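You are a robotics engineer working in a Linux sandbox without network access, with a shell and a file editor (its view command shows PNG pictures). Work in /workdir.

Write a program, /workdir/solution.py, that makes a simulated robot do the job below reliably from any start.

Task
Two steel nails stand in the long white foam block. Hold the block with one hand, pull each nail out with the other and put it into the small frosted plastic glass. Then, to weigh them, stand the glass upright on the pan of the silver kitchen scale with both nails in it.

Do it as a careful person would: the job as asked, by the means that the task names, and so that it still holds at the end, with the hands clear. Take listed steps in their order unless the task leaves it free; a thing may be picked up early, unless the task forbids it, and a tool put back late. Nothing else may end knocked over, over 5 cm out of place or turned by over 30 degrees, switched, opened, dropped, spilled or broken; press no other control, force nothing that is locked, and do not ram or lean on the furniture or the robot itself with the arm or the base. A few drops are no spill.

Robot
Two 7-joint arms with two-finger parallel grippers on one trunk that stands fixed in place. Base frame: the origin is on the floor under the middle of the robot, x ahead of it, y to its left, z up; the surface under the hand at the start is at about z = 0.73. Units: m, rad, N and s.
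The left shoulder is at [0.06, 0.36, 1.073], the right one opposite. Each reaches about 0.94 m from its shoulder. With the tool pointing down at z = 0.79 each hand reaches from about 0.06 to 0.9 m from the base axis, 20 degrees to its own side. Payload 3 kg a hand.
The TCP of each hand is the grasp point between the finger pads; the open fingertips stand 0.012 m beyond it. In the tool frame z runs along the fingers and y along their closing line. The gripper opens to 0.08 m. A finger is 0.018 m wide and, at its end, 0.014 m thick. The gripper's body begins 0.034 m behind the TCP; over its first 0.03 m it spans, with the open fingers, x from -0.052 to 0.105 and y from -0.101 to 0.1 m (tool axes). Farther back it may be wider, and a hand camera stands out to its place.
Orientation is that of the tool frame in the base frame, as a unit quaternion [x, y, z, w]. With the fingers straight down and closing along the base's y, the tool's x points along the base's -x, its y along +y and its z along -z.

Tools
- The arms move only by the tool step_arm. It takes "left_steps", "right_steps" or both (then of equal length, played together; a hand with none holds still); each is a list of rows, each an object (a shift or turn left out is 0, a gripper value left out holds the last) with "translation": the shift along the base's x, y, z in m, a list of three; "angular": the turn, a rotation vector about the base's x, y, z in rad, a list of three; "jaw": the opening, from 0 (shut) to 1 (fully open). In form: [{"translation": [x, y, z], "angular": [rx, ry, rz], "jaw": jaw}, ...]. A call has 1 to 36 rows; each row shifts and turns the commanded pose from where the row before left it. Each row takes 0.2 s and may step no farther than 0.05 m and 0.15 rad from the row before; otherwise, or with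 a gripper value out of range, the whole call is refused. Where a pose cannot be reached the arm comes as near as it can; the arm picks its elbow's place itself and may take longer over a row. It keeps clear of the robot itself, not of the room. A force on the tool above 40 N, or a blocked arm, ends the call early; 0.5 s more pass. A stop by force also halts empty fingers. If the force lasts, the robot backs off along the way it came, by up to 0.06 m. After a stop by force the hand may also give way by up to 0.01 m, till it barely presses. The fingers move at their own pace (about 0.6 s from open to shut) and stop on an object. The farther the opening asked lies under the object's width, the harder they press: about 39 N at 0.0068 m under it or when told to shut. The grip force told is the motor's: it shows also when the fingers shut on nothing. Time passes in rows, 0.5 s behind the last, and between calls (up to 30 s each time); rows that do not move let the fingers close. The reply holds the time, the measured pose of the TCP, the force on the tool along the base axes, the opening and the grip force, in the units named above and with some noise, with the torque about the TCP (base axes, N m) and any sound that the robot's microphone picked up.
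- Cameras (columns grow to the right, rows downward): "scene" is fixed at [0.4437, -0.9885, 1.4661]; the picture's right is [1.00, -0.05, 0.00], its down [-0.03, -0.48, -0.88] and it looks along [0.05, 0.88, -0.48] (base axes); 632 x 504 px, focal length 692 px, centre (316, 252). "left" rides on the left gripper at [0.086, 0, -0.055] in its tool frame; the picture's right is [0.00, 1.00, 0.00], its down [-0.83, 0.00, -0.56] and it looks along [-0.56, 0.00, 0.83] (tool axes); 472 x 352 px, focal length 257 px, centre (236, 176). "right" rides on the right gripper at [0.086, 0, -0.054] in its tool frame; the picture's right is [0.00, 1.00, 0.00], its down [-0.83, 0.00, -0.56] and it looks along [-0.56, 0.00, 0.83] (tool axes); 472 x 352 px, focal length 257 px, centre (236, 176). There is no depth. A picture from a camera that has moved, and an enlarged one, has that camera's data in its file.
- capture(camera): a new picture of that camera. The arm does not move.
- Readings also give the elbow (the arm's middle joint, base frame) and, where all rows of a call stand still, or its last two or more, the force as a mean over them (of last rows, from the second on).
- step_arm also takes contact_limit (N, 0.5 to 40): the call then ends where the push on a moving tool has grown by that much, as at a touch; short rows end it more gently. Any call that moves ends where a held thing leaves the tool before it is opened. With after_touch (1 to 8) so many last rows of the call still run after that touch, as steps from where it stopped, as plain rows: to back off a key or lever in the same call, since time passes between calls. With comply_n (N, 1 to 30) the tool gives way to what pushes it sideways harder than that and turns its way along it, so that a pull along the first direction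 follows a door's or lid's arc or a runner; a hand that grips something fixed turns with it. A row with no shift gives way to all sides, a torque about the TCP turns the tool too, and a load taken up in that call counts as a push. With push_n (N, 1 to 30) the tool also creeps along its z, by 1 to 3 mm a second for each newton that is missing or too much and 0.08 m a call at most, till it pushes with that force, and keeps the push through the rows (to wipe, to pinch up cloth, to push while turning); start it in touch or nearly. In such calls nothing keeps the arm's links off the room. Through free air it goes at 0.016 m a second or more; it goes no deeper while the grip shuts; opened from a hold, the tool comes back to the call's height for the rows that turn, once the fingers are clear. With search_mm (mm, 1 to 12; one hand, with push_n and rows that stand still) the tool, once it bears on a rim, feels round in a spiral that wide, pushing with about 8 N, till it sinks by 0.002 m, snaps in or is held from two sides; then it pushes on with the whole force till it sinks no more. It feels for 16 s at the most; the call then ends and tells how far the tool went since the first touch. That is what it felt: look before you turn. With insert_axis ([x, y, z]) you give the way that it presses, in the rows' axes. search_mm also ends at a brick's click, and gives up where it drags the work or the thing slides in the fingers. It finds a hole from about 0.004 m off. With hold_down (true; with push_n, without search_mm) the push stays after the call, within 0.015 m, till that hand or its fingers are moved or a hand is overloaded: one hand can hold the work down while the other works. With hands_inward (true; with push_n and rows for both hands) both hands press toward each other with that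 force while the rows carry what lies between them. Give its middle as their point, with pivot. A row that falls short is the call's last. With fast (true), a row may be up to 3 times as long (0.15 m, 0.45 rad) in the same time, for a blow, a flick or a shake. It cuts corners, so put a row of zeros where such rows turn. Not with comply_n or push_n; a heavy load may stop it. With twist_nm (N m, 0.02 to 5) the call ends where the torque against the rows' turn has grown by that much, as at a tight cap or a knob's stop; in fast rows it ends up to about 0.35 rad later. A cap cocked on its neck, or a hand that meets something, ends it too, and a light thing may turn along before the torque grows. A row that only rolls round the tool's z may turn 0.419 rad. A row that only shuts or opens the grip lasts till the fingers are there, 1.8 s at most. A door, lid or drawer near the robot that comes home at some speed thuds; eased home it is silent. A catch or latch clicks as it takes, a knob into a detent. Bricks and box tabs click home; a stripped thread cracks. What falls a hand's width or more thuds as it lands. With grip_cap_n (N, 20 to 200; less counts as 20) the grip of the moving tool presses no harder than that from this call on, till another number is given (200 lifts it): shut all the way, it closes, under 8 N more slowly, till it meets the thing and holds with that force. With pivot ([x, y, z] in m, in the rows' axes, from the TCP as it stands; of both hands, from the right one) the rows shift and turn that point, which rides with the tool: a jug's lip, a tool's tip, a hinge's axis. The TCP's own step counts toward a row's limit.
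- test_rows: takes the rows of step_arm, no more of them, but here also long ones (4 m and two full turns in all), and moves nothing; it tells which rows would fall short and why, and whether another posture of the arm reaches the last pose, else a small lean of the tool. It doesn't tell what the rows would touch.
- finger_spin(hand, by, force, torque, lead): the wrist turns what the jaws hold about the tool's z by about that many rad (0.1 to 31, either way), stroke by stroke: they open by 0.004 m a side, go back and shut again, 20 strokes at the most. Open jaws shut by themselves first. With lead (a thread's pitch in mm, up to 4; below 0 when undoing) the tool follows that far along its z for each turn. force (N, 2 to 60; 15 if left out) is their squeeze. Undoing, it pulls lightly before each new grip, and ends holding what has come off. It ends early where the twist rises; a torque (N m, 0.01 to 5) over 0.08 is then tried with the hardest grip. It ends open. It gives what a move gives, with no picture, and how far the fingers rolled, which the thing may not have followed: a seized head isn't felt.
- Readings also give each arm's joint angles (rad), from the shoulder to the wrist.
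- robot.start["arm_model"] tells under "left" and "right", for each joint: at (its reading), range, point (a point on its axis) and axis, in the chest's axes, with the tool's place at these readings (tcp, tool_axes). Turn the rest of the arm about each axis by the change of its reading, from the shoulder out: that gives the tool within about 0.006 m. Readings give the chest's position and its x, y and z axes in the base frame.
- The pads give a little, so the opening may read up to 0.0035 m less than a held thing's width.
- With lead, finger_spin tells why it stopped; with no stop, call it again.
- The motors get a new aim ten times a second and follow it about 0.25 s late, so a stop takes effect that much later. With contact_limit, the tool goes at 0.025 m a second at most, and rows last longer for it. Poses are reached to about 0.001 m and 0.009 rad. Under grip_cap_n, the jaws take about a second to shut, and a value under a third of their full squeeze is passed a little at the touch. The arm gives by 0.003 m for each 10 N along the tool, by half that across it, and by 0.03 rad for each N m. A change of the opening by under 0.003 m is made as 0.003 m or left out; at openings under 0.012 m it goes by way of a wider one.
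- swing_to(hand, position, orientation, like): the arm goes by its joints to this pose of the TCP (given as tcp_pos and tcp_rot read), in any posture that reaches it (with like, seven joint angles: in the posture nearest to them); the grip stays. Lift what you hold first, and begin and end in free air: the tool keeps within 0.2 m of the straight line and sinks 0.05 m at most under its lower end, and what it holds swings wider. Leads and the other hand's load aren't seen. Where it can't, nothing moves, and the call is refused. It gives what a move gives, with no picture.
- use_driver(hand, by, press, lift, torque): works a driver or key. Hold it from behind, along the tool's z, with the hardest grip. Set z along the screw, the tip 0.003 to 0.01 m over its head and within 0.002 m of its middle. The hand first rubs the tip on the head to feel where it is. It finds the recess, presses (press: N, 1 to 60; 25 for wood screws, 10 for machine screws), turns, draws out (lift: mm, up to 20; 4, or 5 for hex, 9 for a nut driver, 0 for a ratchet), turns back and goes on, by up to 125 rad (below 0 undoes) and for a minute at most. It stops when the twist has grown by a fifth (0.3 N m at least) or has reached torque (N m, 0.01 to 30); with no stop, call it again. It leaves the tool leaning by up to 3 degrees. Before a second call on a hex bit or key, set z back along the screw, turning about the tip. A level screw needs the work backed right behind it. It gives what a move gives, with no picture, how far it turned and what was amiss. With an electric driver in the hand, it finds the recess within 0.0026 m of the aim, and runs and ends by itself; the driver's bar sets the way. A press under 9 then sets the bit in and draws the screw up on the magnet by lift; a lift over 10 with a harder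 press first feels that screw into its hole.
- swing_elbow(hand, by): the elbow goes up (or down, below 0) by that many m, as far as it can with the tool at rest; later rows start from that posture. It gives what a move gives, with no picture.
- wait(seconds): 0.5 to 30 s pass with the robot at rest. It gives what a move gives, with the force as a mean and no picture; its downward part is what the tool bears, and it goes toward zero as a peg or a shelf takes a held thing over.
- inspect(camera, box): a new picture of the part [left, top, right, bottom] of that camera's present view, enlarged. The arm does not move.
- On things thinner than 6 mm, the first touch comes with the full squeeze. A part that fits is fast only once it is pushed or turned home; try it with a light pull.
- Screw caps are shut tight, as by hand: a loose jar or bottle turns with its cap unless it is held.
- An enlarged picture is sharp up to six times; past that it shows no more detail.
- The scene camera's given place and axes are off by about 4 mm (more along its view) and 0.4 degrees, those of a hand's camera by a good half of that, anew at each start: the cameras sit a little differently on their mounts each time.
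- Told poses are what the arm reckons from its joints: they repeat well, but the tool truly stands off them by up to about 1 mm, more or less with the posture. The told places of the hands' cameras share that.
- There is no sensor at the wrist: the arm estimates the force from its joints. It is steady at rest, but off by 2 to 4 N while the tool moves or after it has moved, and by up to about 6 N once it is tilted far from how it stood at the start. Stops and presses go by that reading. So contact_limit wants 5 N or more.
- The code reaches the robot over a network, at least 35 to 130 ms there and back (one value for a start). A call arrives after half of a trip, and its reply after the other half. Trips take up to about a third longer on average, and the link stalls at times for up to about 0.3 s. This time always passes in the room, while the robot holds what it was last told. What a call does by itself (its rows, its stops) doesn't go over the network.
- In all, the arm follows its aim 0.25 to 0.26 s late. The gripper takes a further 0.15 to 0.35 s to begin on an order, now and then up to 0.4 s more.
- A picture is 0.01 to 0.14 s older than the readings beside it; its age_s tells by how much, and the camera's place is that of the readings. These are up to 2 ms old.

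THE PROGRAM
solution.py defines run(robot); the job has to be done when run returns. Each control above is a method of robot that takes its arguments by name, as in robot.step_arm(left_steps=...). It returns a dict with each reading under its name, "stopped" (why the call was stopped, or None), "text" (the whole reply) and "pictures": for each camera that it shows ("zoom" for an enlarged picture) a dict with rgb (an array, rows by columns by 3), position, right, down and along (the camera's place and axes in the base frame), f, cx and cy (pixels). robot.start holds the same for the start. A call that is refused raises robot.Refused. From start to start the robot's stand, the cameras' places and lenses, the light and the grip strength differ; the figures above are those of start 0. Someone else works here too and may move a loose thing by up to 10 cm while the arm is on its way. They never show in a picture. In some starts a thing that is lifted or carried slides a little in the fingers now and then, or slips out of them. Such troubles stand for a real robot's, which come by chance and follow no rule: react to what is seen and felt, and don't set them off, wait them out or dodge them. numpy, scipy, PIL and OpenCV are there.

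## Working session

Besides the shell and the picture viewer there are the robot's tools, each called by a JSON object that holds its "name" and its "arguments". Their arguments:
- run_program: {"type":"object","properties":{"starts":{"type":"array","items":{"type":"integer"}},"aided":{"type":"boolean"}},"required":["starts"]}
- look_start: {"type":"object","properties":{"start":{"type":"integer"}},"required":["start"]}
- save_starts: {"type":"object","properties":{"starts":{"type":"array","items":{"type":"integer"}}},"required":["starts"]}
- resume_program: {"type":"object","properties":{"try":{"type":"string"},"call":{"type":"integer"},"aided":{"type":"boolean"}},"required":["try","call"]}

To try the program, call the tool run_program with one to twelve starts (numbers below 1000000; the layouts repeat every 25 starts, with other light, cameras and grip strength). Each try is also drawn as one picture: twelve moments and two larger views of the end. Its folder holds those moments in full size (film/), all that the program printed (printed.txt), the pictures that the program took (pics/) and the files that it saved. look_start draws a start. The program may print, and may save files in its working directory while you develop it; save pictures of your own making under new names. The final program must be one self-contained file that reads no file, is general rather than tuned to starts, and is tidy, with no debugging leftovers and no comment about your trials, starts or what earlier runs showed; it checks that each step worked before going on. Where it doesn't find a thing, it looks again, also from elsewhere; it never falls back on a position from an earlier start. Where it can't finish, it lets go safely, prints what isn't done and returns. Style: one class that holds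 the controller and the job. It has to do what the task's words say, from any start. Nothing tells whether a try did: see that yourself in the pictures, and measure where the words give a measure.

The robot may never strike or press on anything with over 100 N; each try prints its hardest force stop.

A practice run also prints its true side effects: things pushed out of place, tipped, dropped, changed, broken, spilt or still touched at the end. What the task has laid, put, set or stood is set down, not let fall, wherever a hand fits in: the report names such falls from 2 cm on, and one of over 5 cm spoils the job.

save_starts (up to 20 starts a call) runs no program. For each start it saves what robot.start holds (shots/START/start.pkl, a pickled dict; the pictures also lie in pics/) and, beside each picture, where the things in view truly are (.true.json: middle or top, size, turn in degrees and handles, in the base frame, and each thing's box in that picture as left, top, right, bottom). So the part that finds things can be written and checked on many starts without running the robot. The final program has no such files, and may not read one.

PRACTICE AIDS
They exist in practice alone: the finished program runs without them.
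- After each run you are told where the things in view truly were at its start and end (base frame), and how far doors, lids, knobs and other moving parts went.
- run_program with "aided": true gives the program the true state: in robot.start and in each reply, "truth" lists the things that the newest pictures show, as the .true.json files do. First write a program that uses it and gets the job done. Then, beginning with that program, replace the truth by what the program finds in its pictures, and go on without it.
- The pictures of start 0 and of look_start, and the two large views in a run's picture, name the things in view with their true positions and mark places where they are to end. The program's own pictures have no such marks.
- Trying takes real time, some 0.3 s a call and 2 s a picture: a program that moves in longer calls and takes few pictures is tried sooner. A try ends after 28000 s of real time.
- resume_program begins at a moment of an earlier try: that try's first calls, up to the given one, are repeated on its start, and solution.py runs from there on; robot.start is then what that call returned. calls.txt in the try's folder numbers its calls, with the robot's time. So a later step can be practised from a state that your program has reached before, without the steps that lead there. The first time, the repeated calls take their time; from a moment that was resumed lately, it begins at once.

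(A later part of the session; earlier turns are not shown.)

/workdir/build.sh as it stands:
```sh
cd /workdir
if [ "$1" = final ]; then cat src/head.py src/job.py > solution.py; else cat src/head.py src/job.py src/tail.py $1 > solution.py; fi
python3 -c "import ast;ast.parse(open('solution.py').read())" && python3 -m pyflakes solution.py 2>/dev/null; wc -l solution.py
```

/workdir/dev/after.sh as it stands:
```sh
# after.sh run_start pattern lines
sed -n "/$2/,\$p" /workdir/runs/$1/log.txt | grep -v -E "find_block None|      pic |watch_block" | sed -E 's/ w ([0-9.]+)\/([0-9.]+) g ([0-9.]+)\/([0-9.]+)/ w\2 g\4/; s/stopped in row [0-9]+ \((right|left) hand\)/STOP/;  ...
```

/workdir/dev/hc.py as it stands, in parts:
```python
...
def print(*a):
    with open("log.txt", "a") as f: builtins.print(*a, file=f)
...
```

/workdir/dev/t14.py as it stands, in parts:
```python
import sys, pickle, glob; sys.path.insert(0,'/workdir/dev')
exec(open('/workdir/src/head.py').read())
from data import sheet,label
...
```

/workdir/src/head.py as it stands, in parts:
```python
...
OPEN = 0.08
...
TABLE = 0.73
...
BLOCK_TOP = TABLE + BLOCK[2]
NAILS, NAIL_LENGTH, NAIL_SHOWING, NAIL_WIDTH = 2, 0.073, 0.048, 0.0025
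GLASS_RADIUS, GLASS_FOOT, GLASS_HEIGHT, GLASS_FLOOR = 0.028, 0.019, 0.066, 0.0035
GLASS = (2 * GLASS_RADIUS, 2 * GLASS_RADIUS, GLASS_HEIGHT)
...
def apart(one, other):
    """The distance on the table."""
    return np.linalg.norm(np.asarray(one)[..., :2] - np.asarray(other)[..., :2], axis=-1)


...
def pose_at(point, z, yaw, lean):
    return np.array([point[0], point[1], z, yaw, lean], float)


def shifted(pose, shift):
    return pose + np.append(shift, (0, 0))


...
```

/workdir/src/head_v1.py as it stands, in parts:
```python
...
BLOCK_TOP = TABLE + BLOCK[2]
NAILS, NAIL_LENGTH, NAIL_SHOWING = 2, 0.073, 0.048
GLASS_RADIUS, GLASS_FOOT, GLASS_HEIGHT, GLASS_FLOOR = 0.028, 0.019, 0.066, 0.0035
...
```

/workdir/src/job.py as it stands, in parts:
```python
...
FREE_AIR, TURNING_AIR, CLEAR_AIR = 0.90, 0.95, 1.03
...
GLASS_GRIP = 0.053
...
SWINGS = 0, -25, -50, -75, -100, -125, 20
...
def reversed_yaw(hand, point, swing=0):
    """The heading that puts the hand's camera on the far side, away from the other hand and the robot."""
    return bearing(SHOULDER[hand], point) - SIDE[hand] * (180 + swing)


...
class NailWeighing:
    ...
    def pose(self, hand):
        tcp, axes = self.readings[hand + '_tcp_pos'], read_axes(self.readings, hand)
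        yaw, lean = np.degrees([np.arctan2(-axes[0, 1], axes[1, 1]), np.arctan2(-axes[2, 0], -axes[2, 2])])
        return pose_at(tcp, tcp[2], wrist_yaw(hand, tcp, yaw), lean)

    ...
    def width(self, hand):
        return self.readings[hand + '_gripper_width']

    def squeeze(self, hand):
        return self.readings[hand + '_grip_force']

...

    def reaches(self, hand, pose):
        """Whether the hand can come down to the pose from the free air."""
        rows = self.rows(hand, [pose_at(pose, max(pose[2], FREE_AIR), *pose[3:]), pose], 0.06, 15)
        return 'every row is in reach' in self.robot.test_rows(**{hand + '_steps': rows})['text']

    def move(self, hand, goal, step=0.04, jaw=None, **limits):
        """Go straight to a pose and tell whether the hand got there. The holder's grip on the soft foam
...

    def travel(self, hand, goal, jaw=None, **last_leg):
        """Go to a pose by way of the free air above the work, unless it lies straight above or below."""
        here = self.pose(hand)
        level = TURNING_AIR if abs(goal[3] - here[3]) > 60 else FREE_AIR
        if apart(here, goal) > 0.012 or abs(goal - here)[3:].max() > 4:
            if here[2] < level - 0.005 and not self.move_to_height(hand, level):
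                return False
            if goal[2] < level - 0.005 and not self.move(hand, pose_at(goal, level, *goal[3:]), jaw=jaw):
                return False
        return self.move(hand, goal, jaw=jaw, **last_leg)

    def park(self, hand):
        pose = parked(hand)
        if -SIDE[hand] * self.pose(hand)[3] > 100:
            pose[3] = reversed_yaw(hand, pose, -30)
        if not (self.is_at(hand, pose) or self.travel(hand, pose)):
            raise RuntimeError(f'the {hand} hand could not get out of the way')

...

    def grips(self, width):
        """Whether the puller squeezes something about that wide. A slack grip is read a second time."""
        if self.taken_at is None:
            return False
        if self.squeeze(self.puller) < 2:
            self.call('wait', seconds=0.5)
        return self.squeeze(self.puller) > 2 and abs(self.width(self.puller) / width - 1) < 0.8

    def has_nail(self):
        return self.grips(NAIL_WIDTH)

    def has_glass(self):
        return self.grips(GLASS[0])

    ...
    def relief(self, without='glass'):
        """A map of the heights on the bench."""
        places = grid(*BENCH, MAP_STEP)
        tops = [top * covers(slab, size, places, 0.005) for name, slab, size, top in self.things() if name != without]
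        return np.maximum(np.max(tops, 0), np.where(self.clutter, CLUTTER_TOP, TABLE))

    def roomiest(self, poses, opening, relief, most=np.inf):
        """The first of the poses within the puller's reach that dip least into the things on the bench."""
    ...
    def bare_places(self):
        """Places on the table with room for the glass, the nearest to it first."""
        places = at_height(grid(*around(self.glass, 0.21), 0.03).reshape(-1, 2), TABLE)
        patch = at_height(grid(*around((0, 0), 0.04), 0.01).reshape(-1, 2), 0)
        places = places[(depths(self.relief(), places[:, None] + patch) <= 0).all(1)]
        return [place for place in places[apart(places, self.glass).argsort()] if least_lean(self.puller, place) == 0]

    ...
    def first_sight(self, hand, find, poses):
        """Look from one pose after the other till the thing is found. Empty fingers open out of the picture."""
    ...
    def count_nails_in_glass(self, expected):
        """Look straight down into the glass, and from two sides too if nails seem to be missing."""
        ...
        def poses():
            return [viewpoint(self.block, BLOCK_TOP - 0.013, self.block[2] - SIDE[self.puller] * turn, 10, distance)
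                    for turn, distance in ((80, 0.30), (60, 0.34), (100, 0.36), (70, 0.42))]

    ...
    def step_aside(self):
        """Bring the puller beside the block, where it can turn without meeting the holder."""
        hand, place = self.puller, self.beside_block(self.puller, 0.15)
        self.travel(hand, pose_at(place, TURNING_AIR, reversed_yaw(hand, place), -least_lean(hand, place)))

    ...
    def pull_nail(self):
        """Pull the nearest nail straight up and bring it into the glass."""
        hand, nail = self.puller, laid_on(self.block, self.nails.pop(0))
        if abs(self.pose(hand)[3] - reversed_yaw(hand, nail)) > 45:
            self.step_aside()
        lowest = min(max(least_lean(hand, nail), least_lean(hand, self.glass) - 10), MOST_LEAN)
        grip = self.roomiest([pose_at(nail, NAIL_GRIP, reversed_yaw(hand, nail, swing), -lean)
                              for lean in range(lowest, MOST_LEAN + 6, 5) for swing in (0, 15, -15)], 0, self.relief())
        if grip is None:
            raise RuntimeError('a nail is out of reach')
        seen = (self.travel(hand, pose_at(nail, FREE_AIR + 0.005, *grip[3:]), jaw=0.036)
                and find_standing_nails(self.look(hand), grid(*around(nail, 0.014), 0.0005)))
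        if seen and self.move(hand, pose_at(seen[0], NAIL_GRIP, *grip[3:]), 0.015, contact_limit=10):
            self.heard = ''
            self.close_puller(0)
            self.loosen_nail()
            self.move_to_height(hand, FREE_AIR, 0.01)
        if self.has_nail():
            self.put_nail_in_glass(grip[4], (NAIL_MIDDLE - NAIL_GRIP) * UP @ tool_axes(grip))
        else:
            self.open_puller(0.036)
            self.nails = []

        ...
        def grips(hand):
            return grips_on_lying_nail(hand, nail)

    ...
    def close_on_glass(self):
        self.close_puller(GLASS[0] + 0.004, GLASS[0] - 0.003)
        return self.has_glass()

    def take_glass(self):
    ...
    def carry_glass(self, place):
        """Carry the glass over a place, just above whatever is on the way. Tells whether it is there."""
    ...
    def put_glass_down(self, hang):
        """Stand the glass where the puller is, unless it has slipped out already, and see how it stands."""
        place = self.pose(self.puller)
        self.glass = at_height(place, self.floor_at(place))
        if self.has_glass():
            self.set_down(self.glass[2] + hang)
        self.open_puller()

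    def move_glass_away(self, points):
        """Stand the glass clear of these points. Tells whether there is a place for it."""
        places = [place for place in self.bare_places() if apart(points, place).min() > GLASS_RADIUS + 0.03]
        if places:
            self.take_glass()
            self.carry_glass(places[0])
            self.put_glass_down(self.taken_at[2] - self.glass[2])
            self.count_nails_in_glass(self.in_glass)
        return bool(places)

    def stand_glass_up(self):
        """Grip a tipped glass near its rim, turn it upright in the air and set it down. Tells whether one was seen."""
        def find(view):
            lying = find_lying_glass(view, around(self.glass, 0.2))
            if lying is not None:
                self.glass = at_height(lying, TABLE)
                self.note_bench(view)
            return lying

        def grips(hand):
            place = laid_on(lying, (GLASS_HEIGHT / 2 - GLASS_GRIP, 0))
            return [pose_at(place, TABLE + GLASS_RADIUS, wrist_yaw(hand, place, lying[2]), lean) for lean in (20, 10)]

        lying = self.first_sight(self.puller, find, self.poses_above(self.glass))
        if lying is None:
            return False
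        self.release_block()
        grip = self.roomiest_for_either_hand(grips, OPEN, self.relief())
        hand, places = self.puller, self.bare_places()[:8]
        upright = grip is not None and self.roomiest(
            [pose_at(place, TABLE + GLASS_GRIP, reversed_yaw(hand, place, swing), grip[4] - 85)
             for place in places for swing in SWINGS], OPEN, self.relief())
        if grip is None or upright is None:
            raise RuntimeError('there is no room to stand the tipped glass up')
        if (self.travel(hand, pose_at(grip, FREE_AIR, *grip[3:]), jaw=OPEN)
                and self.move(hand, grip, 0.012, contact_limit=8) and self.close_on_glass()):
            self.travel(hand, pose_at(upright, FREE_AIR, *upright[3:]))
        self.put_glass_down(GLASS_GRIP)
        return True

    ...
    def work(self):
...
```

```bash
cd /workdir && sed -n 328,434p src/job.py; cat src/tail.py src/x3.py src/x4.py; cat dev/mk.sh
```

```text
    def glass_is_still_there(self):
        """Find the glass again, from above if it doesn't show from here, and tell whether all is as it was."""
        glass, block = self.glass, self.block
        if self.first_sight(self.puller, self.note_things, [self.pose(self.puller)] + self.poses_above(glass)) is None:
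            if self.has_nail() or not self.stand_glass_up():
                self.release_block()
                self.glass = self.search_bench('glass', find_glass)
            return False
        return apart(self.glass, glass) < 0.006 and self.block is block

    def count_nails_in_glass(self, expected):
        """Look straight down into the glass, and from two sides too if nails seem to be missing."""
        self.in_glass, sides = 0, [0, 0.03, -0.03]
        for _ in range(2 * TRIES):
            hand = self.puller
            pose = bird_pose(hand, self.glass, self.glass[2] + GLASS_HEIGHT + 0.2, 0)
            self.travel(hand, shifted(pose, sides[0] * heading(pose[3] + 90)), jaw=OPEN)
            if self.glass_is_still_there():
                view = self.magnify(hand, self.look(hand), self.glass + GLASS_HEIGHT * UP, 0.05)
                glass = find_glass(view, self.glass[2], around(self.glass, 0.045))
                self.in_glass = max(self.in_glass, count_nails(view, self.glass if glass is None else glass))
                sides.pop(0)
                if self.in_glass >= expected or not sides:
                    return

    def watch_block(self):
        """Find the block and the nails that stand in it from the side, with the puller's camera."""
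        def find_nails(view):
            block = self.block if self.holding else find_block(view)
            if block is None:
                return None
            self.block = block
            nails = find_standing_nails(view, laid_on(block, grid((-0.13, 0.13), (-0.02, 0.02), 0.001)))
            sightings.append([offsets_on(block, nail) for nail in nails[:NAILS - self.in_glass]])
            return nails if len(nails) >= NAILS - self.in_glass else None

        def poses():
            return [viewpoint(self.block, BLOCK_TOP - 0.013, self.block[2] - SIDE[self.puller] * turn, 10, distance)
                    for turn, distance in ((80, 0.30), (60, 0.34), (100, 0.36), (70, 0.42))]

        sightings = []
        self.first_sight(self.puller, find_nails, poses())
        if not sightings and not self.holding:
            self.block = self.search_bench('foam block', find_block)
            self.first_sight(self.puller, find_nails, poses())
        self.nails = sorted(max(sightings[::-1], key=len, default=[]), key=lambda nail: nail[0])

    def block_is_still_there(self):
        block = find_block(self.look(self.puller))
        return block is not None and moved_by(self.block, block) < 0.01

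    def watch_scale(self):
        """Look at the scale from the holder's side."""
        side = SIDE[self.holder]
        target = (0.43, 0.02 * side) if self.scale is None else self.scale
        poses = [viewpoint(target, TABLE + 0.03, -side * turn, 15, distance)
                 for turn, distance in ((85, 0.48), (65, 0.52), (100, 0.54))]
        return self.first_sight(self.holder, find_scale, poses)

    def locate_scale(self):
        scale = self.watch_scale()
        self.scale = self.search_bench('scale', find_scale) if scale is None else scale

    def scale_has_moved(self):
        scale = self.watch_scale()
        moved = scale is not None and moved_by(self.scale, scale) > 0.015
        if moved:
            self.scale = scale
        return moved

    # ---------------------------------------------------------------------------------- holding the block

    def hold_block(self):
        """Take the near end of the block while the puller's camera watches that it stays put."""
        hand, block = self.holder, self.block
        along = heading(block[2])
        grip = pose_at(laid_on(block, (0.012 - BLOCK[0] / 2, 0)), BLOCK_TOP - 0.022, block[2], 38)
        self.unwind(hand)
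        self.holding = True
        if (self.travel(hand, shifted(grip, 0.13 * UP - 0.07 * along), jaw=OPEN)
                and self.move(hand, shifted(grip, 0.04 * UP - 0.035 * along)) and self.block_is_still_there()
                and self.move(hand, grip, 0.01, contact_limit=8) and self.block_is_still_there()):
            self.jaw(hand, BLOCK[1] + 0.016)
            self.jaw(hand, BLOCK[1] - 0.008)
            if self.squeeze(hand) > 0.6:
                return
        self.release_block()

    def step_aside(self):
        """Bring the puller beside the block, where it can turn without meeting the holder."""
        hand, place = self.puller, self.beside_block(self.puller, 0.15)
        self.travel(hand, pose_at(place, TURNING_AIR, reversed_yaw(hand, place), -least_lean(hand, place)))

    def release_block(self):
        """Let the block go and leave sideways, clear of the puller's forearm."""
        hand, here = self.holder, self.pose(self.holder)
        if self.holding:
            if SIDE[self.puller] * offsets_on(self.block, self.pose(self.puller))[1] < 0.05:
                self.step_aside()
            self.jaw(hand, OPEN)
            self.holding = False
            clear = shifted(here, 0.06 * UP - 0.05 * heading(here[3]))
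            self.move(hand, clear)
            self.move(hand, shifted(clear, 0.04 * UP + 0.15 * SIDE[hand] * heading(here[3] + 90)))
        self.park(hand)



# ==== development logging (not part of the final program) ====
import pickle as _pickle, sys as _sys, traceback as _tb, time as _time
np.set_printoptions(precision=4, suppress=True, linewidth=200)
_rec = []
def _log(*a):
    with open('log.txt', 'a') as f: print(*a, file=f)
def _stack():
    names = [f.name for f in _tb.extract_stack() if f.name in NailWeighing.__dict__ and f.name not in ('work', 'call')]
    return '>'.join(names[-3:])
_call = NailWeighing.call
_known = {}
def _logged(self, control, **a):
    r = _call(self, control, **a); s = self.readings
    for t in r.get('truth', []):
        o = _known.get(t['name'])
        if o and 'centre' in t and t['name'] in ('polystyrene foam block', 'kitchen scale') and apart(o['centre'], t['centre']) > 0.008: _log('   TRUE MOVE', t['name'], o['centre'], t['centre'], t.get('yaw'))
        _known[t['name']] = t
    if control in ('capture', 'inspect'):
        h = a['camera']
        _rec.append(dict(tag=_stack(), hand=h, pic=r['pictures'][h if control == 'capture' else 'zoom'], read={k: v for k, v in s.items() if k not in ('pictures', 'text')}))
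        _log(f'      pic {len(_rec)-1} {h} {_stack()}')
    else:
        h = a.get('hand') or ('left' if 'left_steps' in a else 'right')
        heard = [l for l in r['text'].split('\n') if 'heard' in l]
        p = self.pose(h)
        _log(f"{s['clock']} {h[0]} {_stack()} {p[:3].round(3)} {p[3]:.0f}/{p[4]:.0f} w {s['left_gripper_width']}/{s['right_gripper_width']} g {s['left_grip_force']}/{s['right_grip_force']} F {s[h+'_contact_force']} {(r.get('stopped') or '')[:75]} {heard or ''}")
    return r
NailWeighing.call = _logged
def _wrap(name):
    f = globals()[name]
    def g(*a, **k):
        r = f(*a, **k); _log('        ', name, np.round(r, 4).tolist() if r is not None else None); return r
    globals()[name] = g
for _n in ('find_block', 'find_scale', 'find_glass', 'find_standing_nails', 'count_nails', 'gap_between', 'find_lying_nail', 'find_lying_glass'):
    if _n in globals(): _wrap(_n)
def _wrapm(name):
    f = getattr(NailWeighing, name)
    def g(self, *a, **k):
        r = f(self, *a, **k)
        if not r: _log('   FALSE', name, *[np.round(x, 3) if isinstance(x, np.ndarray) else x for x in a])
        return r
    setattr(NailWeighing, name, g)
for _n in ('move', 'reaches', 'glass_is_still_there', 'block_is_still_there'):
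    if hasattr(NailWeighing, _n): _wrapm(_n)
def _wrapv(name):
    f = getattr(NailWeighing, name)
    def g(self, *a, **k):
        r = f(self, *a, **k); _log('        ', name, (r if isinstance(r, (bool, np.bool_)) else np.round(r, 3).tolist()) if r is not None else None); return r
    setattr(NailWeighing, name, g)
for _n in ('roomiest', 'scale_has_moved'): _wrapv(_n)
_run = run
def run(robot):
    try: _run(robot)
    except Exception: _log(_tb.format_exc()); print(_tb.format_exc()[-300:])
    _pickle.dump(_rec, open('rec.pkl', 'wb'))

# self-inflicted faults: the hand itself lets a nail or the glass go on its way
MODE = MODE_HERE
def _truth(c, tag):
    _log('TRUTH', tag, [(t['name'][:7], t['centre'], t.get('tilt'), t.get('yaw')) for t in c.readings.get('truth', []) if t['name'] in ('steel nail', 'frosted plastic glass')])
def run(robot):
    c = NailWeighing(robot)
    rng = np.random.default_rng(int(robot.start['left_tcp_pos'][0]*1e4) + int(robot.start['right_tcp_pos'][1]*-1e5))
    state = dict(nail=int(rng.integers(0, 2)) if 'nail' in MODE else -1, glass='glass' in MODE, n=0)
    put, carry = c.put_nail_in_glass, c.carry_glass
    def put2(plumb, middle):
        if state['n'] == state['nail']:
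            goal = c.roomiest(c.poses_over_glass(plumb, middle), 0.0125, c.relief()); goal[2] = FREE_AIR
            f = rng.choice([0.1, 0.3, 0.5, 0.7]); here = c.pose(c.puller)
            rows = c.rows(c.puller, [goal], 0.02); k = max(0, int(f*len(rows))-2); rows[k]['jaw'] = 0.15
            c.call('step_arm', **{c.puller + '_steps': rows}); _log('INJECT nail', f)
        state['n'] += 1
        return put(plumb, middle)
    def carry2(place):
        if state['glass'] and place[2] > TABLE:
            state['glass'] = False; z = 0.813 if 'low' in MODE else rng.choice([0.813, 0.84, 0.86])
            c.move_to_height(c.puller, z); here = c.pose(c.puller)
            rows = c.rows(c.puller, [pose_at(place, z, *here[3:])], 0.02); k = rng.integers(2, 9); rows[k]['jaw'] = 0.8
            c.call('step_arm', **{c.puller + '_steps': rows[:k+6]}); _log('INJECT glass', z, k)
            return False
        return carry(place)
    c.put_nail_in_glass, c.carry_glass = put2, carry2
    try: c.work()
    except Exception: _log(_tb.format_exc()); print(_tb.format_exc()[-300:])
    _pickle.dump(_rec, open('rec.pkl', 'wb'))

# practice only: the robot itself displaces a thing first, then does the job from the old belief
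MODE = MODE_HERE
def run(robot):
    c = NailWeighing(robot)
    rng = np.random.default_rng(int(robot.start['left_tcp_pos'][0]*1e4) + int(robot.start['right_tcp_pos'][1]*-1e5))
    try:
        c.block = block = c.search_bench('foam block', find_block); c.glass = glass = c.search_bench('glass', find_glass)
        c.park(c.holder); c.watch_block()
        kind, angles = MODE.split()[0], [float(a) for a in MODE.split()[1:]]
        y0 = int(round(c.block[1] / 0.05)) - 1
        shift = 0.097 * heading(angles[y0])
        if kind == 'block':
            c.hold_block()
            if not c.holding: c.watch_block(); c.hold_block()
            c.jaw('left', 0.036); c.park('right')
            here = c.pose('left'); c.move('left', shifted(here, 0.003*UP), 0.003); c.move('left', shifted(here, shift + 0.003*UP), 0.008); c.move('left', shifted(here, shift), 0.003)
            c.release_block()
        else:
            c.first_sight(c.puller, c.note_bench, c.poses_above(c.glass))
            c.grips_on_glass = lambda hand: [pose_at(c.glass, TABLE + GLASS_GRIP, reversed_yaw(hand, c.glass, sw), -least_lean(hand, c.glass + 1.1*shift)) for sw in (0, -25, -50)]
            c.take_glass(); c.carry_glass(c.glass + shift); c.put_glass_down(c.taken_at[2] - c.glass[2]); c.park('right')
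        _log('INJECT', kind, shift)
        d = NailWeighing(robot); d.readings = c.readings
        found = d.search_bench
        stale = {'foam block': block, 'glass': glass}
        d.search_bench = lambda name, find: stale.pop(name) if name in stale else found(name, find)
        d.work()
    except Exception: _log(_tb.format_exc()); print(_tb.format_exc()[-300:])
    _pickle.dump(_rec, open('rec.pkl', 'wb'))
cd /workdir; sed "s/MODE_HERE/'$2'/" src/$1.py > /tmp/x.py; sh build.sh /tmp/x.py
```

```bash
cd /workdir && cp src/job.py /tmp/job_before.py && cp src/head.py /tmp/head_before.py && python3 - <<'EOF'
import re
p='src/job.py'; s=open(p).read()
def rep(a,b,n=1):
    global s
    assert s.count(a)==n,(a,s.count(a))
    s=s.replace(a,b)
rep('''    def grips(self, width):
        """Whether the puller squeezes something about that wide. A slack grip is read a second time."""
''','''    def grips(self, narrowest, widest):
        """Whether the puller squeezes something of such a width. A slack grip is read a second time."""
''')
rep("return self.squeeze(self.puller) > 2 and abs(self.width(self.puller) / width - 1) < 0.8",
    "return self.squeeze(self.puller) > 2 and narrowest < self.width(self.puller) < widest")
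rep("return self.grips(NAIL_WIDTH)","return self.grips(0.0005, 0.009)")
rep("return self.grips(GLASS[0])","return self.grips(0.03, 0.07)")

rep('''    def reaches(self, hand, pose):
        """Whether the hand can come down to the pose from the free air."""
        rows = self.rows(hand, [pose_at(pose, max(pose[2], FREE_AIR), *pose[3:]), pose], 0.06, 15)
''','''    def detour(self, hand, goal):
        """The corners of the way to a pose through the free air; none if it lies straight above or below."""
        here = self.pose(hand)
        if apart(here, goal) < 0.012 and abs(goal - here)[3:].max() < 4:
            return []
        level = TURNING_AIR if abs(goal[3] - here[3]) > 60 else FREE_AIR
        return [pose_at(end, level, *end[3:]) for end in (here, goal) if end[2] < level - 0.005]

    def reaches(self, hand, pose):
        rows = self.rows(hand, self.detour(hand, pose) + [pose], 0.06, 15)
''')
old=s[s.index("    def travel(self"):s.index("    def park(self")]
print(old)
rep(old,'''    def travel(self, hand, goal, jaw=None, **last_leg):
        """Go to a pose by way of the free air above the work. The jaws begin to move once they are up there."""
        for corner in self.detour(hand, goal):
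            rising = apart(corner, self.pose(hand)) < 1e-6
            if not (self.move(hand, corner, 0.02) if rising else self.move(hand, corner, jaw=jaw)):
                return False
        return self.move(hand, goal, jaw=jaw, **last_leg)

''')
open(p,'w').write(s)
p='src/head.py'; s=open(p).read()
rep("NAILS, NAIL_LENGTH, NAIL_SHOWING, NAIL_WIDTH = 2, 0.073, 0.048, 0.0025","NAILS, NAIL_LENGTH, NAIL_SHOWING = 2, 0.073, 0.048")
open(p,'w').write(s)
EOF
grep -n "NAIL_WIDTH" src/head.py src/job.py; grep -n "hand + '_steps'" src/job.py; sh dev/after.sh 029_start11 INJECT 130 | cut -c1-190
```

```text
    def travel(self, hand, goal, jaw=None, **last_leg):
        """Go to a pose by way of the free air above the work, unless it lies straight above or below."""
        here = self.pose(hand)
        level = TURNING_AIR if abs(goal[3] - here[3]) > 60 else FREE_AIR
        if apart(here, goal) > 0.012 or abs(goal - here)[3:].max() > 4:
            if here[2] < level - 0.005 and not self.move_to_height(hand, level):
                return False
            if goal[2] < level - 0.005 and not self.move(hand, pose_at(goal, level, *goal[3:]), jaw=jaw):
                return False
        return self.move(hand, goal, jaw=jaw, **last_leg)


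140:        return 'every row is in reach' in self.robot.test_rows(**{hand + '_steps': rows})['text']
149:            stopped = self.call('step_arm', **{hand + '_steps': rows[:36]}, **limits)['stopped']
189:            if not self.call('step_arm', **{hand + '_steps': [{'jaw': opening / OPEN}] * 4})['stopped']:
INJECT glass [0.0955 0.0168 0. ]
33.7 r travel>move [0.732 0.033 0.986] 80/10 w0.08 g0.1 F [-2.6, -1.8, 1.1] 
 find_block [0.7505, 0.151, 0.1511]
 find_standing_nails [[0.7945, 0.1511], [0.7025, 0.1529]]
36.1 l travel>move [0.557 0.151 0.931] 0/38 w0.08 g0.1 F [2.1, -0.1, 0.7] 
37.2 l hold_block>move [0.591 0.15 0.841] -0/38 w0.08 g0.1 F [2.1, -0.3, 1.0] 
 find_block [0.7501, 0.1511, -0.0152]
40.2 l hold_block>move [0.627 0.15 0.8 ] 0/38 w0.08 g0.0 F [1.6, -0.6, 1.3] 
 find_block [0.7514, 0.1535, -0.5292]
42.2 l hold_block>jaw [0.627 0.15 0.8 ] 0/38 w0.08 g0.0 F [1.8, -0.6, 1.2] 
43.5 l hold_block>jaw [0.627 0.15 0.8 ] 0/38 w0.08 g0.0 F [1.9, -0.5, 1.6] STOP: the held thing left the tool; the commanded p ['heard:
44.8 l hold_block>jaw [0.627 0.15 0.8 ] 0/38 w0.08 g0.1 F [1.8, -0.5, 1.3] ['heard: snap']
49.0 r travel>move [0.752 0.001 0.95 ] 208/0 w0.08 g0.0 F [-0.4, -1.1, 1.1] 
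 roomiest [0.703, 0.153, 0.859, 218.597, -10.0]
50.7 r travel>move [0.703 0.152 0.905] 218/-10 w0.0357 g0.0 F [-0.1, -2.4, 1.9] 
 find_standing_nails [[0.7028, 0.1541]]
53.2 r pull_nail>move [0.702 0.155 0.858] 219/-10 w0.0357 g0.1 F [-1.4, -1.6, 1.5] 
55.1 r close_puller>jaw [0.703 0.154 0.859] 219/-10 w0.0027 g22.9 F [-0.9, -2.1, 1.7] 
56.7 r move_to_height>move [0.702 0.154 0.868] 219/-10 w0.0027 g22.7 F [-1.7, -0.7, -0.1] ['heard: pop']
58.1 r move_to_height>move [0.703 0.155 0.9 ] 219/-10 w0.0027 g23.0 F [-0.9, -0.4, 1.3] 
 roomiest [0.747, -0.005, 0.811, 207.341, -17.0]
 gap_between 0.0184
59.9 r travel>move [ 0.746 -0.005 0.9 ] 207/-17 w0.0027 g23.1 F [-1.4, -2.0, 1.8] 
 find_glass [0.842, 0.016, 0.73]
 FALSE glass_is_still_there
 roomiest [0.836, 0.013, 0.811, 205.679, -25.0]
 gap_between 0.096
61.2 r travel>move [0.836 0.014 0.901] 206/-25 w0.0027 g23.1 F [-1.3, -1.2, 1.8] 
 find_glass [0.8445, 0.017, 0.73]
62.7 r travel>move [0.839 0.014 0.834] 206/-25 w0.0027 g22.8 F [-3.3, -1.9, 2.1] 
 find_glass [0.8455, 0.017, 0.73]
63.8 r travel>move [0.839 0.015 0.81 ] 206/-25 w0.0027 g23.2 F [-1.9, -0.8, 2.0] 
65.4 r open_puller>jaw [0.839 0.014 0.81 ] 206/-25 w0.0125 g0.1 F [-1.9, -0.9, 2.1] 
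67.0 r move_to_height>move [0.84 0.014 0.9 ] 206/-25 w0.0125 g0.1 F [-2.0, -1.8, 2.1] 
68.5 r travel>move [ 0.809 -0.001 0.902] 206/-34 w0.08 g0.0 F [-3.7, -1.4, 2.0] 
 find_glass [0.844, 0.0155, 0.73]
 find_glass [0.8445, 0.0145, 0.73]
 count_nails 1
 roomiest [0.795, 0.151, 0.859, 214.831, -40.0]
71.3 r travel>move [0.795 0.15 0.905] 215/-40 w0.0357 g0.1 F [-3.7, -0.6, 1.9] 
 find_standing_nails [[0.7968, 0.1534]]
74.5 r pull_nail>move [0.797 0.154 0.862] 215/-40 w0.0357 g0.1 F [-2.3, -2.0, 2.1] 
76.3 r close_puller>jaw [0.796 0.154 0.862] 215/-40 w0.0051 g23.1 F [-2.0, -2.1, 1.8] 
77.5 r move_to_height>move [0.796 0.154 0.866] 215/-40 w0.0051 g23.0 F [-3.6, -1.9, -0.1] 
78.8 r move_to_height>move [0.796 0.154 0.901] 215/-40 w0.0051 g22.9 F [-3.4, -1.4, 0.8] ['heard: pop']
80.6 r open_puller>jaw [0.796 0.154 0.901] 215/-40 w0.0361 g0.0 F [-3.5, -1.2, 0.9] ['heard: thud']
81.3 r move_to_height>move [0.796 0.154 0.901] 215/-40 w0.0361 g0.1 F [-3.4, -1.1, 0.9] 
 FALSE reaches right [ 0.731 0.038 0.986 80.151 10. ]
82.6 r move_to_height>move [0.796 0.155 0.95 ] 215/-40 w0.0361 g0.0 F [-4.2, -2.1, 0.8] 
85.7 r travel>move [0.736 0.089 0.981] 138/-15 w0.08 g0.0 F [-0.9, -2.4, 0.2] 
 FALSE move right [ 0.679 0.027 1.014 60.151 10. ]
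 FALSE reaches right [ 0.778 -0.003 1.029 100.151 10. ]
88.4 r travel>move [ 0.684 -0.036 1.072] 70/10 w0.08 g0.1 F [0.2, -0.6, 0.4] 
 find_standing_nails []
90.5 l release_block>jaw [0.627 0.15 0.801] 0/38 w0.08 g0.0 F [2.4, -0.6, 0.7] 
91.5 l release_block>move [0.578 0.151 0.86 ] 0/38 w0.08 g0.2 F [2.9, 0.1, -0.2] 
92.9 l release_block>move [0.576 0.299 0.901] 0/38 w0.08 g0.0 F [1.8, -1.2, 0.3] 
95.5 l travel>move [0.5 0.34 1.03] -0/-0 w0.08 g0.0 F [0.0, -2.4, -0.8] 
98.5 l travel>move [0.408 0.286 1.044] -85/15 w0.08 g0.2 F [1.1, -1.1, -0.4] 
 find_scale [0.428, 0.0683, -0.2473]
102.8 r travel>move [0.71 0.057 1.066] 186/-34 w0.08 g0.1 F [-3.0, -3.3, 1.8] 
 find_block [0.7497, 0.1502, 0.2299]
 find_glass [0.8425, 0.016, 0.73]
 find_lying_nail [0.8, 0.0181, 87.0]
 roomiest [0.799, -0.007, 0.745, 87.0, 15.0]
 roomiest None
 FALSE reaches right [ 0.842 0.016 0.783 180.665 -25. ]
 roomiest [0.842, 0.016, 0.783, 205.665, -25.0]
106.2 r travel>move [0.844 0.016 0.9 ] 206/-25 w0.08 g0.0 F [-2.8, -1.3, 1.5] 
 find_glass [0.8445, 0.0165, 0.73]
107.9 r travel>move [0.843 0.016 0.83 ] 206/-25 w0.08 g0.0 F [-3.3, -2.1, 1.9] 
 find_glass [0.8455, 0.016, 0.73]
110.8 r travel>move [0.846 0.016 0.783] 206/-25 w0.08 g0.0 F [-2.6, -1.9, 0.7] 
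112.5 r close_puller>jaw [0.846 0.016 0.783] 206/-25 w0.0599 g0.1 F [-2.6, -2.3, 0.6] 
114.3 r close_puller>jaw [0.846 0.016 0.783] 206/-25 w0.0549 g8.9 F [-2.7, -2.2, 0.7] 
115.8 r move_to_height>move [0.846 0.015 0.82 ] 206/-25 w0.0549 g9.3 F [-1.9, -1.9, 2.0] 
118.4 r carry_glass>move [0.662 0.076 0.82 ] 206/-25 w0.0549 g9.6 F [-1.1, -0.9, 1.8] 
121.2 r move_to_height>move [0.663 0.077 0.794] 206/-25 w0.0549 g9.5 F [-2.5, -1.4, 0.6] STOP: contact
 FALSE move right [ 0.662 0.076 0.78 205.594 -24.674] 0.003
122.4 r move_to_height>move [0.662 0.077 0.793] 206/-25 w0.0549 g9.1 F [-3.2, -1.2, 2.9] STOP: contact
 FALSE move right [ 0.663 0.077 0.78 205.762 -24.848] 0.003
124.3 r open_puller>jaw [0.662 0.076 0.793] 206/-24 w0.08 g0.0 F [-2.5, -1.4, 1.5] 
126.1 r move_to_height>move [0.662 0.076 0.899] 206/-25 w0.08 g0.0 F [-2.4, -1.3, 1.1] 
127.1 r travel>move [0.628 0.054 0.903] 216/-34 w0.08 g0.0 F [-2.5, -0.7, 1.5] 
 find_glass None
 find_glass None
129.1 r travel>move [0.622 0.067 1.066] 191/-34 w0.08 g0.0 F [-2.5, -2.9, 1.9] 
 find_block [0.7509, 0.1572, -1.2477]
 find_glass None
 find_glass None
130.5 r travel>move [0.542 0.066 1.067] 195/-34 w0.08 g0.1 F [-3.4, -2.5, 3.1] 
 find_block [0.7497, 0.1566, -1.5905]
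 find_glass None
 find_glass None
132.1 r travel>move [ 0.622 -0.008 1.066] 186/-34 w0.08 g0.1 F [-2.1, -2.3, 2.8] 
 find_block [0.7499, 0.1564, -1.349]
 find_glass None
 find_glass None
133.8 r travel>move [0.671 0.118 1.067] 191/-34 w0.08 g0.1 F [-2.1, -3.1, 2.2] 
 find_block [0.7511, 0.1576, -1.3004]
 find_glass None
 find_glass None
135.3 r travel>move [0.623 0.068 1.066] 191/-34 w0.08 g0.0 F [-2.7, -2.3, 2.3] 
 find_lying_glass [0.6128, 0.0374, 40.3236]
 find_block [0.751, 0.1569, -1.2831]
 find_glass None
 find_glass None
138.6 l travel>move [0.5 0.341 1.03 ] 0/-0 w0.08 g0.1 F [0.4, -1.6, 0.9] 
 roomiest [0.598, 0.024, 0.758, 40.324, 10.0]
 roomiest [0.613, 0.007, 0.783, 113.605, -75.0]
143.5 r travel>move [0.597 0.024 0.951] 40/10 w0.08 g0.1 F [-2.0, -1.0, 1.6] 
144.5 r travel>move [0.598 0.024 0.9 ] 40/10 w0.08 g0.1 F [-2.2, -0.6, 1.6] 
150.7 r stand_glass_up>move [0.598 0.024 0.758] 40/10 w0.08 g0.0 F [-1.8, -2.2, 1.7] 
152.5 r close_puller>jaw [0.598 0.024 0.758] 40/10 w0.06 g0.0 F [-1.7, -2.5, 1.4] 
154.2 r close_puller>jaw [0.598 0.024 0.758] 40/10 w0.0549 g9.7 F [-1.8, -2.7, 1.3] 
156.8 r move_to_height>move [0.598 0.024 0.95 ] 40/10 w0.0549 g9.8 F [-1.6, -1.0, 0.0] 
160.2 r travel>move [0.611 0.01 0.95 ] 102/-62 w0.0549 g9.3 F [0.4, -4.3, 1.1] 
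 FALSE move right [ 0.613 0.007 0.95 113.605 -75. ]
166.2 r move_to_height>move [0.61 0.01 0.813] 102/-62 w0.0549 g9.7 F [0.6, -4.6, 3.0] 
167.9 r move_to_height>move [0.611 0.01 0.801] 103/-62 w0.0549 g9.4 F [0.8, -5.3, 2.5] STOP: contact
 FALSE move right [ 0.61 0.01 0.78 102.349 -61.894] 0.003
169.1 r move_to_height>move [0.611 0.011 0.798] 102/-61 w0.0549 g9.4 F [0.4, -5.3, 3.5] STOP: contact
 FALSE move right [ 0.611 0.01 0.78 102.508 -61.946] 0.003
170.2 r move_to_height>move [0.611 0.012 0.797] 102/-61 w0.0549 g8.9 F [1.8, -4.3, 3.1] STOP: contact
 FALSE move right [ 0.611 0.011 0.78 102.486 -60.945] 0.003
172.0 r open_puller>jaw [0.611 0.01 0.797] 102/-61 w0.08 g0.1 F [-0.2, -5.1, 5.3] 
173.7 r move_to_height>move [0.611 0.011 0.9 ] 102/-62 w0.08 g0.0 F [0.7, -4.5, 1.8] 
 FALSE glass_is_still_there
174.9 r move_to_height>move [0.61 0.01 0.95] 102/-62 w0.08 g0.1 F [0.3, -4.9, 1.3] 
175.7 r travel>move [0.61 0.011 0.95 ] 102/-62 w0.08 g0.1 F [0.2, -4.5, 1.6] 
```

```bash
cd /workdir && python3 - <<'EOF'
p='src/job.py'; s=open(p).read()
def rep(a,b,n=1):
    global s
    assert s.count(a)==n,(a,s.count(a))
    s=s.replace(a,b)
old=s[s.index("    def move_glass_away(self"):s.index("    def stand_glass_up(self")]
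rep(old,'''    def move_glass_away(self, points):
        """Stand the glass clear of these points. Tells whether there is a place for it and for the hand."""
        self.take_glass()
        shifts = [place - self.glass for place in self.bare_places() if apart(points, place).min() > GLASS[0]]
        pose = self.roomiest([shifted(self.taken_at, shift) for shift in shifts], OPEN, self.relief(), 0)
        if pose is not None:
            self.carry_glass(self.glass + (pose - self.taken_at)[:3])
        self.put_glass_down(self.taken_at[2] - self.glass[2])
        self.count_nails_in_glass(self.in_glass)
        return pose is not None

''')
rep('''        hand, places = self.puller, self.bare_places()[:8]
        upright = grip is not None and self.roomiest(
            [pose_at(place, TABLE + GLASS_GRIP, reversed_yaw(hand, place, swing), grip[4] - 85)
             for place in places for swing in SWINGS], OPEN, self.relief())
        if grip is None or upright is None:
            raise RuntimeError('there is no room to stand the tipped glass up')
        if (self.travel(hand, pose_at(grip, FREE_AIR, *grip[3:]), jaw=OPEN)
                and self.move(hand, grip, 0.012, contact_limit=8) and self.close_on_glass()):
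            self.travel(hand, pose_at(upright, FREE_AIR, *upright[3:]))
        self.put_glass_down(GLASS_GRIP)
''','''        if grip is None:
            raise RuntimeError('the tipped glass is out of reach')
        hand = self.puller
        if (self.travel(hand, pose_at(grip, FREE_AIR, *grip[3:]), jaw=OPEN)
                and self.move(hand, grip, 0.012, contact_limit=8) and self.close_on_glass()):
            upright = self.roomiest([pose_at(place, TABLE + GLASS_GRIP, reversed_yaw(hand, place, swing), grip[4] - 85)
                                     for place in self.bare_places()[:8] for swing in SWINGS], OPEN, self.relief())
            if upright is None or not self.travel(hand, pose_at(upright, FREE_AIR, *upright[3:])):
                raise RuntimeError('there is no room to stand the tipped glass up')
        self.put_glass_down(GLASS_GRIP)
''')
rep('''        sightings = []
        self.first_sight(self.puller, find_nails, poses())
''','''        sightings = []
        if self.holding:
            self.step_aside()
        self.first_sight(self.puller, find_nails, poses())
''')
open(p,'w').write(s)
EOF
sh dev/mk.sh x4 'glass 180 -100 10'; awk 'length>120' src/head.py src/job.py
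```

```text
1245 solution.py
```

{"name": "run_program", "arguments": {"starts": [11], "aided": true}}

```text
start 11: the program ran to its end; ended at 146 s after 128 calls; force stops 0; side effects: none; picture: runs/030_start11/film.png
truly, at the start (base frame, m): polystyrene foam block middle [0.75, 0.15, 0.776], turned -180.0 degrees; frosted plastic glass middle [0.75, 0.0, 0.763], turned 90.0 degrees; kitchen scale pan top [0.412, 0.07, 0.748], turned 90.0 degrees; plastic bowl middle [0.62, -0.13, 0.761], turned 90.0 degrees; plastic bowl middle [0.506, 0.424, 0.761], turned 90.0 degrees; kitchen scale tare button middle [0.516, 0.125, 0.749], slid to -0.0 (shut 0.0, open 0.002); teaspoon middle [0.39, 0.24, 0.737], turned 170.0 degrees; wooden cube middle [0.705, -0.275, 0.75], turned 60.0 degrees; wooden cube middle [0.52, -0.262, 0.75], turned 98.0 degrees; steel nail middle [0.795, 0.152, 0.835], turned -180.0 degrees; kitchen scale middle [0.43, 0.07, 0.739], turned 90.0 degrees; wooden cube middle [0.645, -0.345, 0.75], turned 102.0 degrees; funnel middle [0.35, -0.15, 0.792], turned 110.0 degrees; wooden cube middle [0.615, -0.405, 0.75], turned 117.0 degrees; crumpled tissue middle [0.357, 0.545, 0.747], its own corners [[0.382, 0.6, 0.752], [0.391, 0.606, 0.759], [0.292, 0.575, 0.739], [0.296, 0.576, 0.734]], 28% lying open; deep plastic plate middle [0.338, 0.535, 0.746], turned 90.0 degrees
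truly, at the end (base frame, m): polystyrene foam block middle [0.75, 0.151, 0.776], turned -180.0 degrees; frosted plastic glass middle [0.411, 0.067, 0.781], turned 90.0 degrees; kitchen scale pan top [0.412, 0.07, 0.748], turned 90.0 degrees; steel nail middle [0.397, 0.061, 0.787], turned 172.0 degrees; steel nail middle [0.424, 0.072, 0.786], turned 170.0 degrees; kitchen scale middle [0.43, 0.07, 0.739], turned 90.0 degrees; plastic bowl middle [0.506, 0.424, 0.761], turned 90.0 degrees; kitchen scale tare button middle [0.516, 0.125, 0.749], slid to -0.0 (shut 0.0, open 0.002); teaspoon middle [0.39, 0.24, 0.737], turned 170.0 degrees; funnel middle [0.35, -0.15, 0.792], turned 110.0 degrees; crumpled tissue middle [0.357, 0.545, 0.747], its own corners [[0.382, 0.6, 0.752], [0.391, 0.606, 0.759], [0.292, 0.575, 0.739], [0.296, 0.576, 0.734]], 28% lying open; deep plastic plate middle [0.338, 0.535, 0.746], turned 90.0 degrees; plastic bowl middle [0.62, -0.13, 0.761], turned 90.0 degrees; wooden cube middle [0.52, -0.262, 0.75], turned 98.0 degrees
truly, parts that move: kitchen scale tare button slides from 0 (shut) to 2 (open) mm: -0 at the start, -0 to -0 on the way, -0 at the end
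Done: the glass stands on the scale with both nails in it.
```

```bash
cd /workdir && sh dev/after.sh 030_start11 INJECT 75 | cut -c1-170 | sed -n 28,75p; sh dev/mk.sh x3 nail
```

```text
60.8 r travel>move [0.837 0.013 0.901] 205/-25 w0.0027 g23.2 F [-2.9, -1.5, 1.7] 
 find_glass [0.8455, 0.017, 0.73]
62.3 r travel>move [0.84 0.015 0.835] 206/-25 w0.0027 g23.0 F [-1.7, -1.0, 1.4] 
 find_glass [0.8465, 0.017, 0.73]
63.6 r travel>move [0.841 0.014 0.81 ] 206/-25 w0.0027 g23.0 F [-1.2, -1.8, 2.7] 
65.3 r open_puller>jaw [0.841 0.014 0.81 ] 206/-25 w0.0125 g0.1 F [-1.2, -0.1, 2.6] 
66.9 r move_to_height>move [0.841 0.014 0.9 ] 206/-25 w0.0125 g0.0 F [-1.3, -1.9, 1.2] 
68.4 r travel>move [ 0.81 -0.001 0.902] 206/-34 w0.08 g0.0 F [-3.3, -1.5, 2.0] 
 find_glass [0.845, 0.017, 0.73]
 find_glass [0.845, 0.0155, 0.73]
 count_nails 1
 roomiest [0.795, 0.152, 0.859, 214.839, -40.0]
70.4 r travel>move [0.795 0.152 0.905] 215/-40 w0.0357 g0.0 F [-4.4, -1.2, 2.4] 
 find_standing_nails [[0.7964, 0.1523]]
72.8 r pull_nail>move [0.796 0.153 0.862] 215/-40 w0.0357 g0.0 F [-3.3, -2.0, 2.4] 
74.5 r close_puller>jaw [0.796 0.153 0.862] 215/-40 w0.0051 g22.4 F [-2.7, -2.2, 2.4] 
75.7 r move_to_height>move [0.796 0.153 0.866] 215/-40 w0.0051 g22.8 F [-5.0, -1.1, 0.0] 
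77.0 r move_to_height>move [0.796 0.152 0.862] 215/-40 w0.0051 g23.1 F [-2.8, -1.5, 3.4] 
78.2 l loosen_nail>jaw [0.626 0.15 0.801] 0/38 w0.0051 g23.1 F [0.1, -0.5, 1.1] STOP: the held thing left the tool; the commanded p 
79.6 l loosen_nail>jaw [0.626 0.15 0.801] 0/38 w0.0051 g23.6 F [3.0, -0.7, 0.8] 
80.8 r move_to_height>move [0.796 0.152 0.867] 215/-40 w0.0051 g23.0 F [-3.2, -1.3, 1.1] ['heard: pop']
82.2 r move_to_height>move [0.796 0.152 0.899] 215/-40 w0.0051 g23.0 F [-3.7, -1.0, 0.9] 
 roomiest [0.848, 0.018, 0.811, 205.653, -33.0]
 gap_between 0.1012
83.6 r travel>move [0.847 0.019 0.901] 206/-33 w0.0051 g23.4 F [-2.0, -1.2, 1.2] 
 find_glass [0.8455, 0.017, 0.73]
85.1 r travel>move [0.848 0.018 0.835] 205/-33 w0.0051 g22.9 F [-2.7, -1.9, 2.3] 
 find_glass None
 find_glass None
86.6 r travel>move [0.849 0.018 0.898] 205/-33 w0.0051 g22.8 F [-3.2, -2.4, 2.3] 
88.3 r travel>move [0.805 0.017 1.067] 181/-34 w0.0051 g23.0 F [-1.6, -2.6, 3.0] 
 find_glass [0.845, 0.017, 0.73]
90.2 r travel>move [0.848 0.018 0.9 ] 205/-33 w0.0051 g22.6 F [-3.4, -2.2, 1.7] 
92.4 r travel>move [0.848 0.019 0.812] 206/-33 w0.0051 g22.7 F [-2.6, -1.0, 1.6] 
94.2 r open_puller>jaw [0.848 0.019 0.812] 206/-33 w0.0122 g0.0 F [-2.6, -1.0, 2.4] 
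95.8 r move_to_height>move [0.848 0.019 0.9 ] 206/-33 w0.0122 g0.0 F [-3.7, -2.1, 1.9] 
97.3 r travel>move [ 0.809 -0.001 0.903] 206/-34 w0.08 g0.1 F [-4.0, -0.6, 1.9] 
 find_glass [0.843, 0.0155, 0.73]
 find_glass [0.843, 0.0145, 0.73]
 count_nails 2
99.7 l release_block>jaw [0.626 0.15 0.801] -0/38 w0.08 g0.0 F [1.8, -0.8, 1.0] 
100.8 l release_block>move [0.575 0.15 0.86 ] -0/38 w0.08 g0.1 F [3.0, -0.5, -0.8] 
102.1 l release_block>move [0.576 0.3 0.902] -0/38 w0.08 g0.0 F [2.1, -1.7, -0.5] 
104.9 l travel>move [0.5 0.34 1.03] 0/-0 w0.08 g0.1 F [0.5, -0.4, -1.0] 
108.0 l travel>move [0.406 0.285 1.043] -85/15 w0.08 g0.0 F [-0.4, -1.5, -0.1] 
 find_scale [0.4277, 0.0673, -0.2251]
109.9 r travel>move [0.737 0.021 1.066] 183/-34 w0.08 g0.0 F [-2.8, -2.4, 2.4] 
 find_block [0.749, 0.1496, -0.037]
1245 solution.py
```

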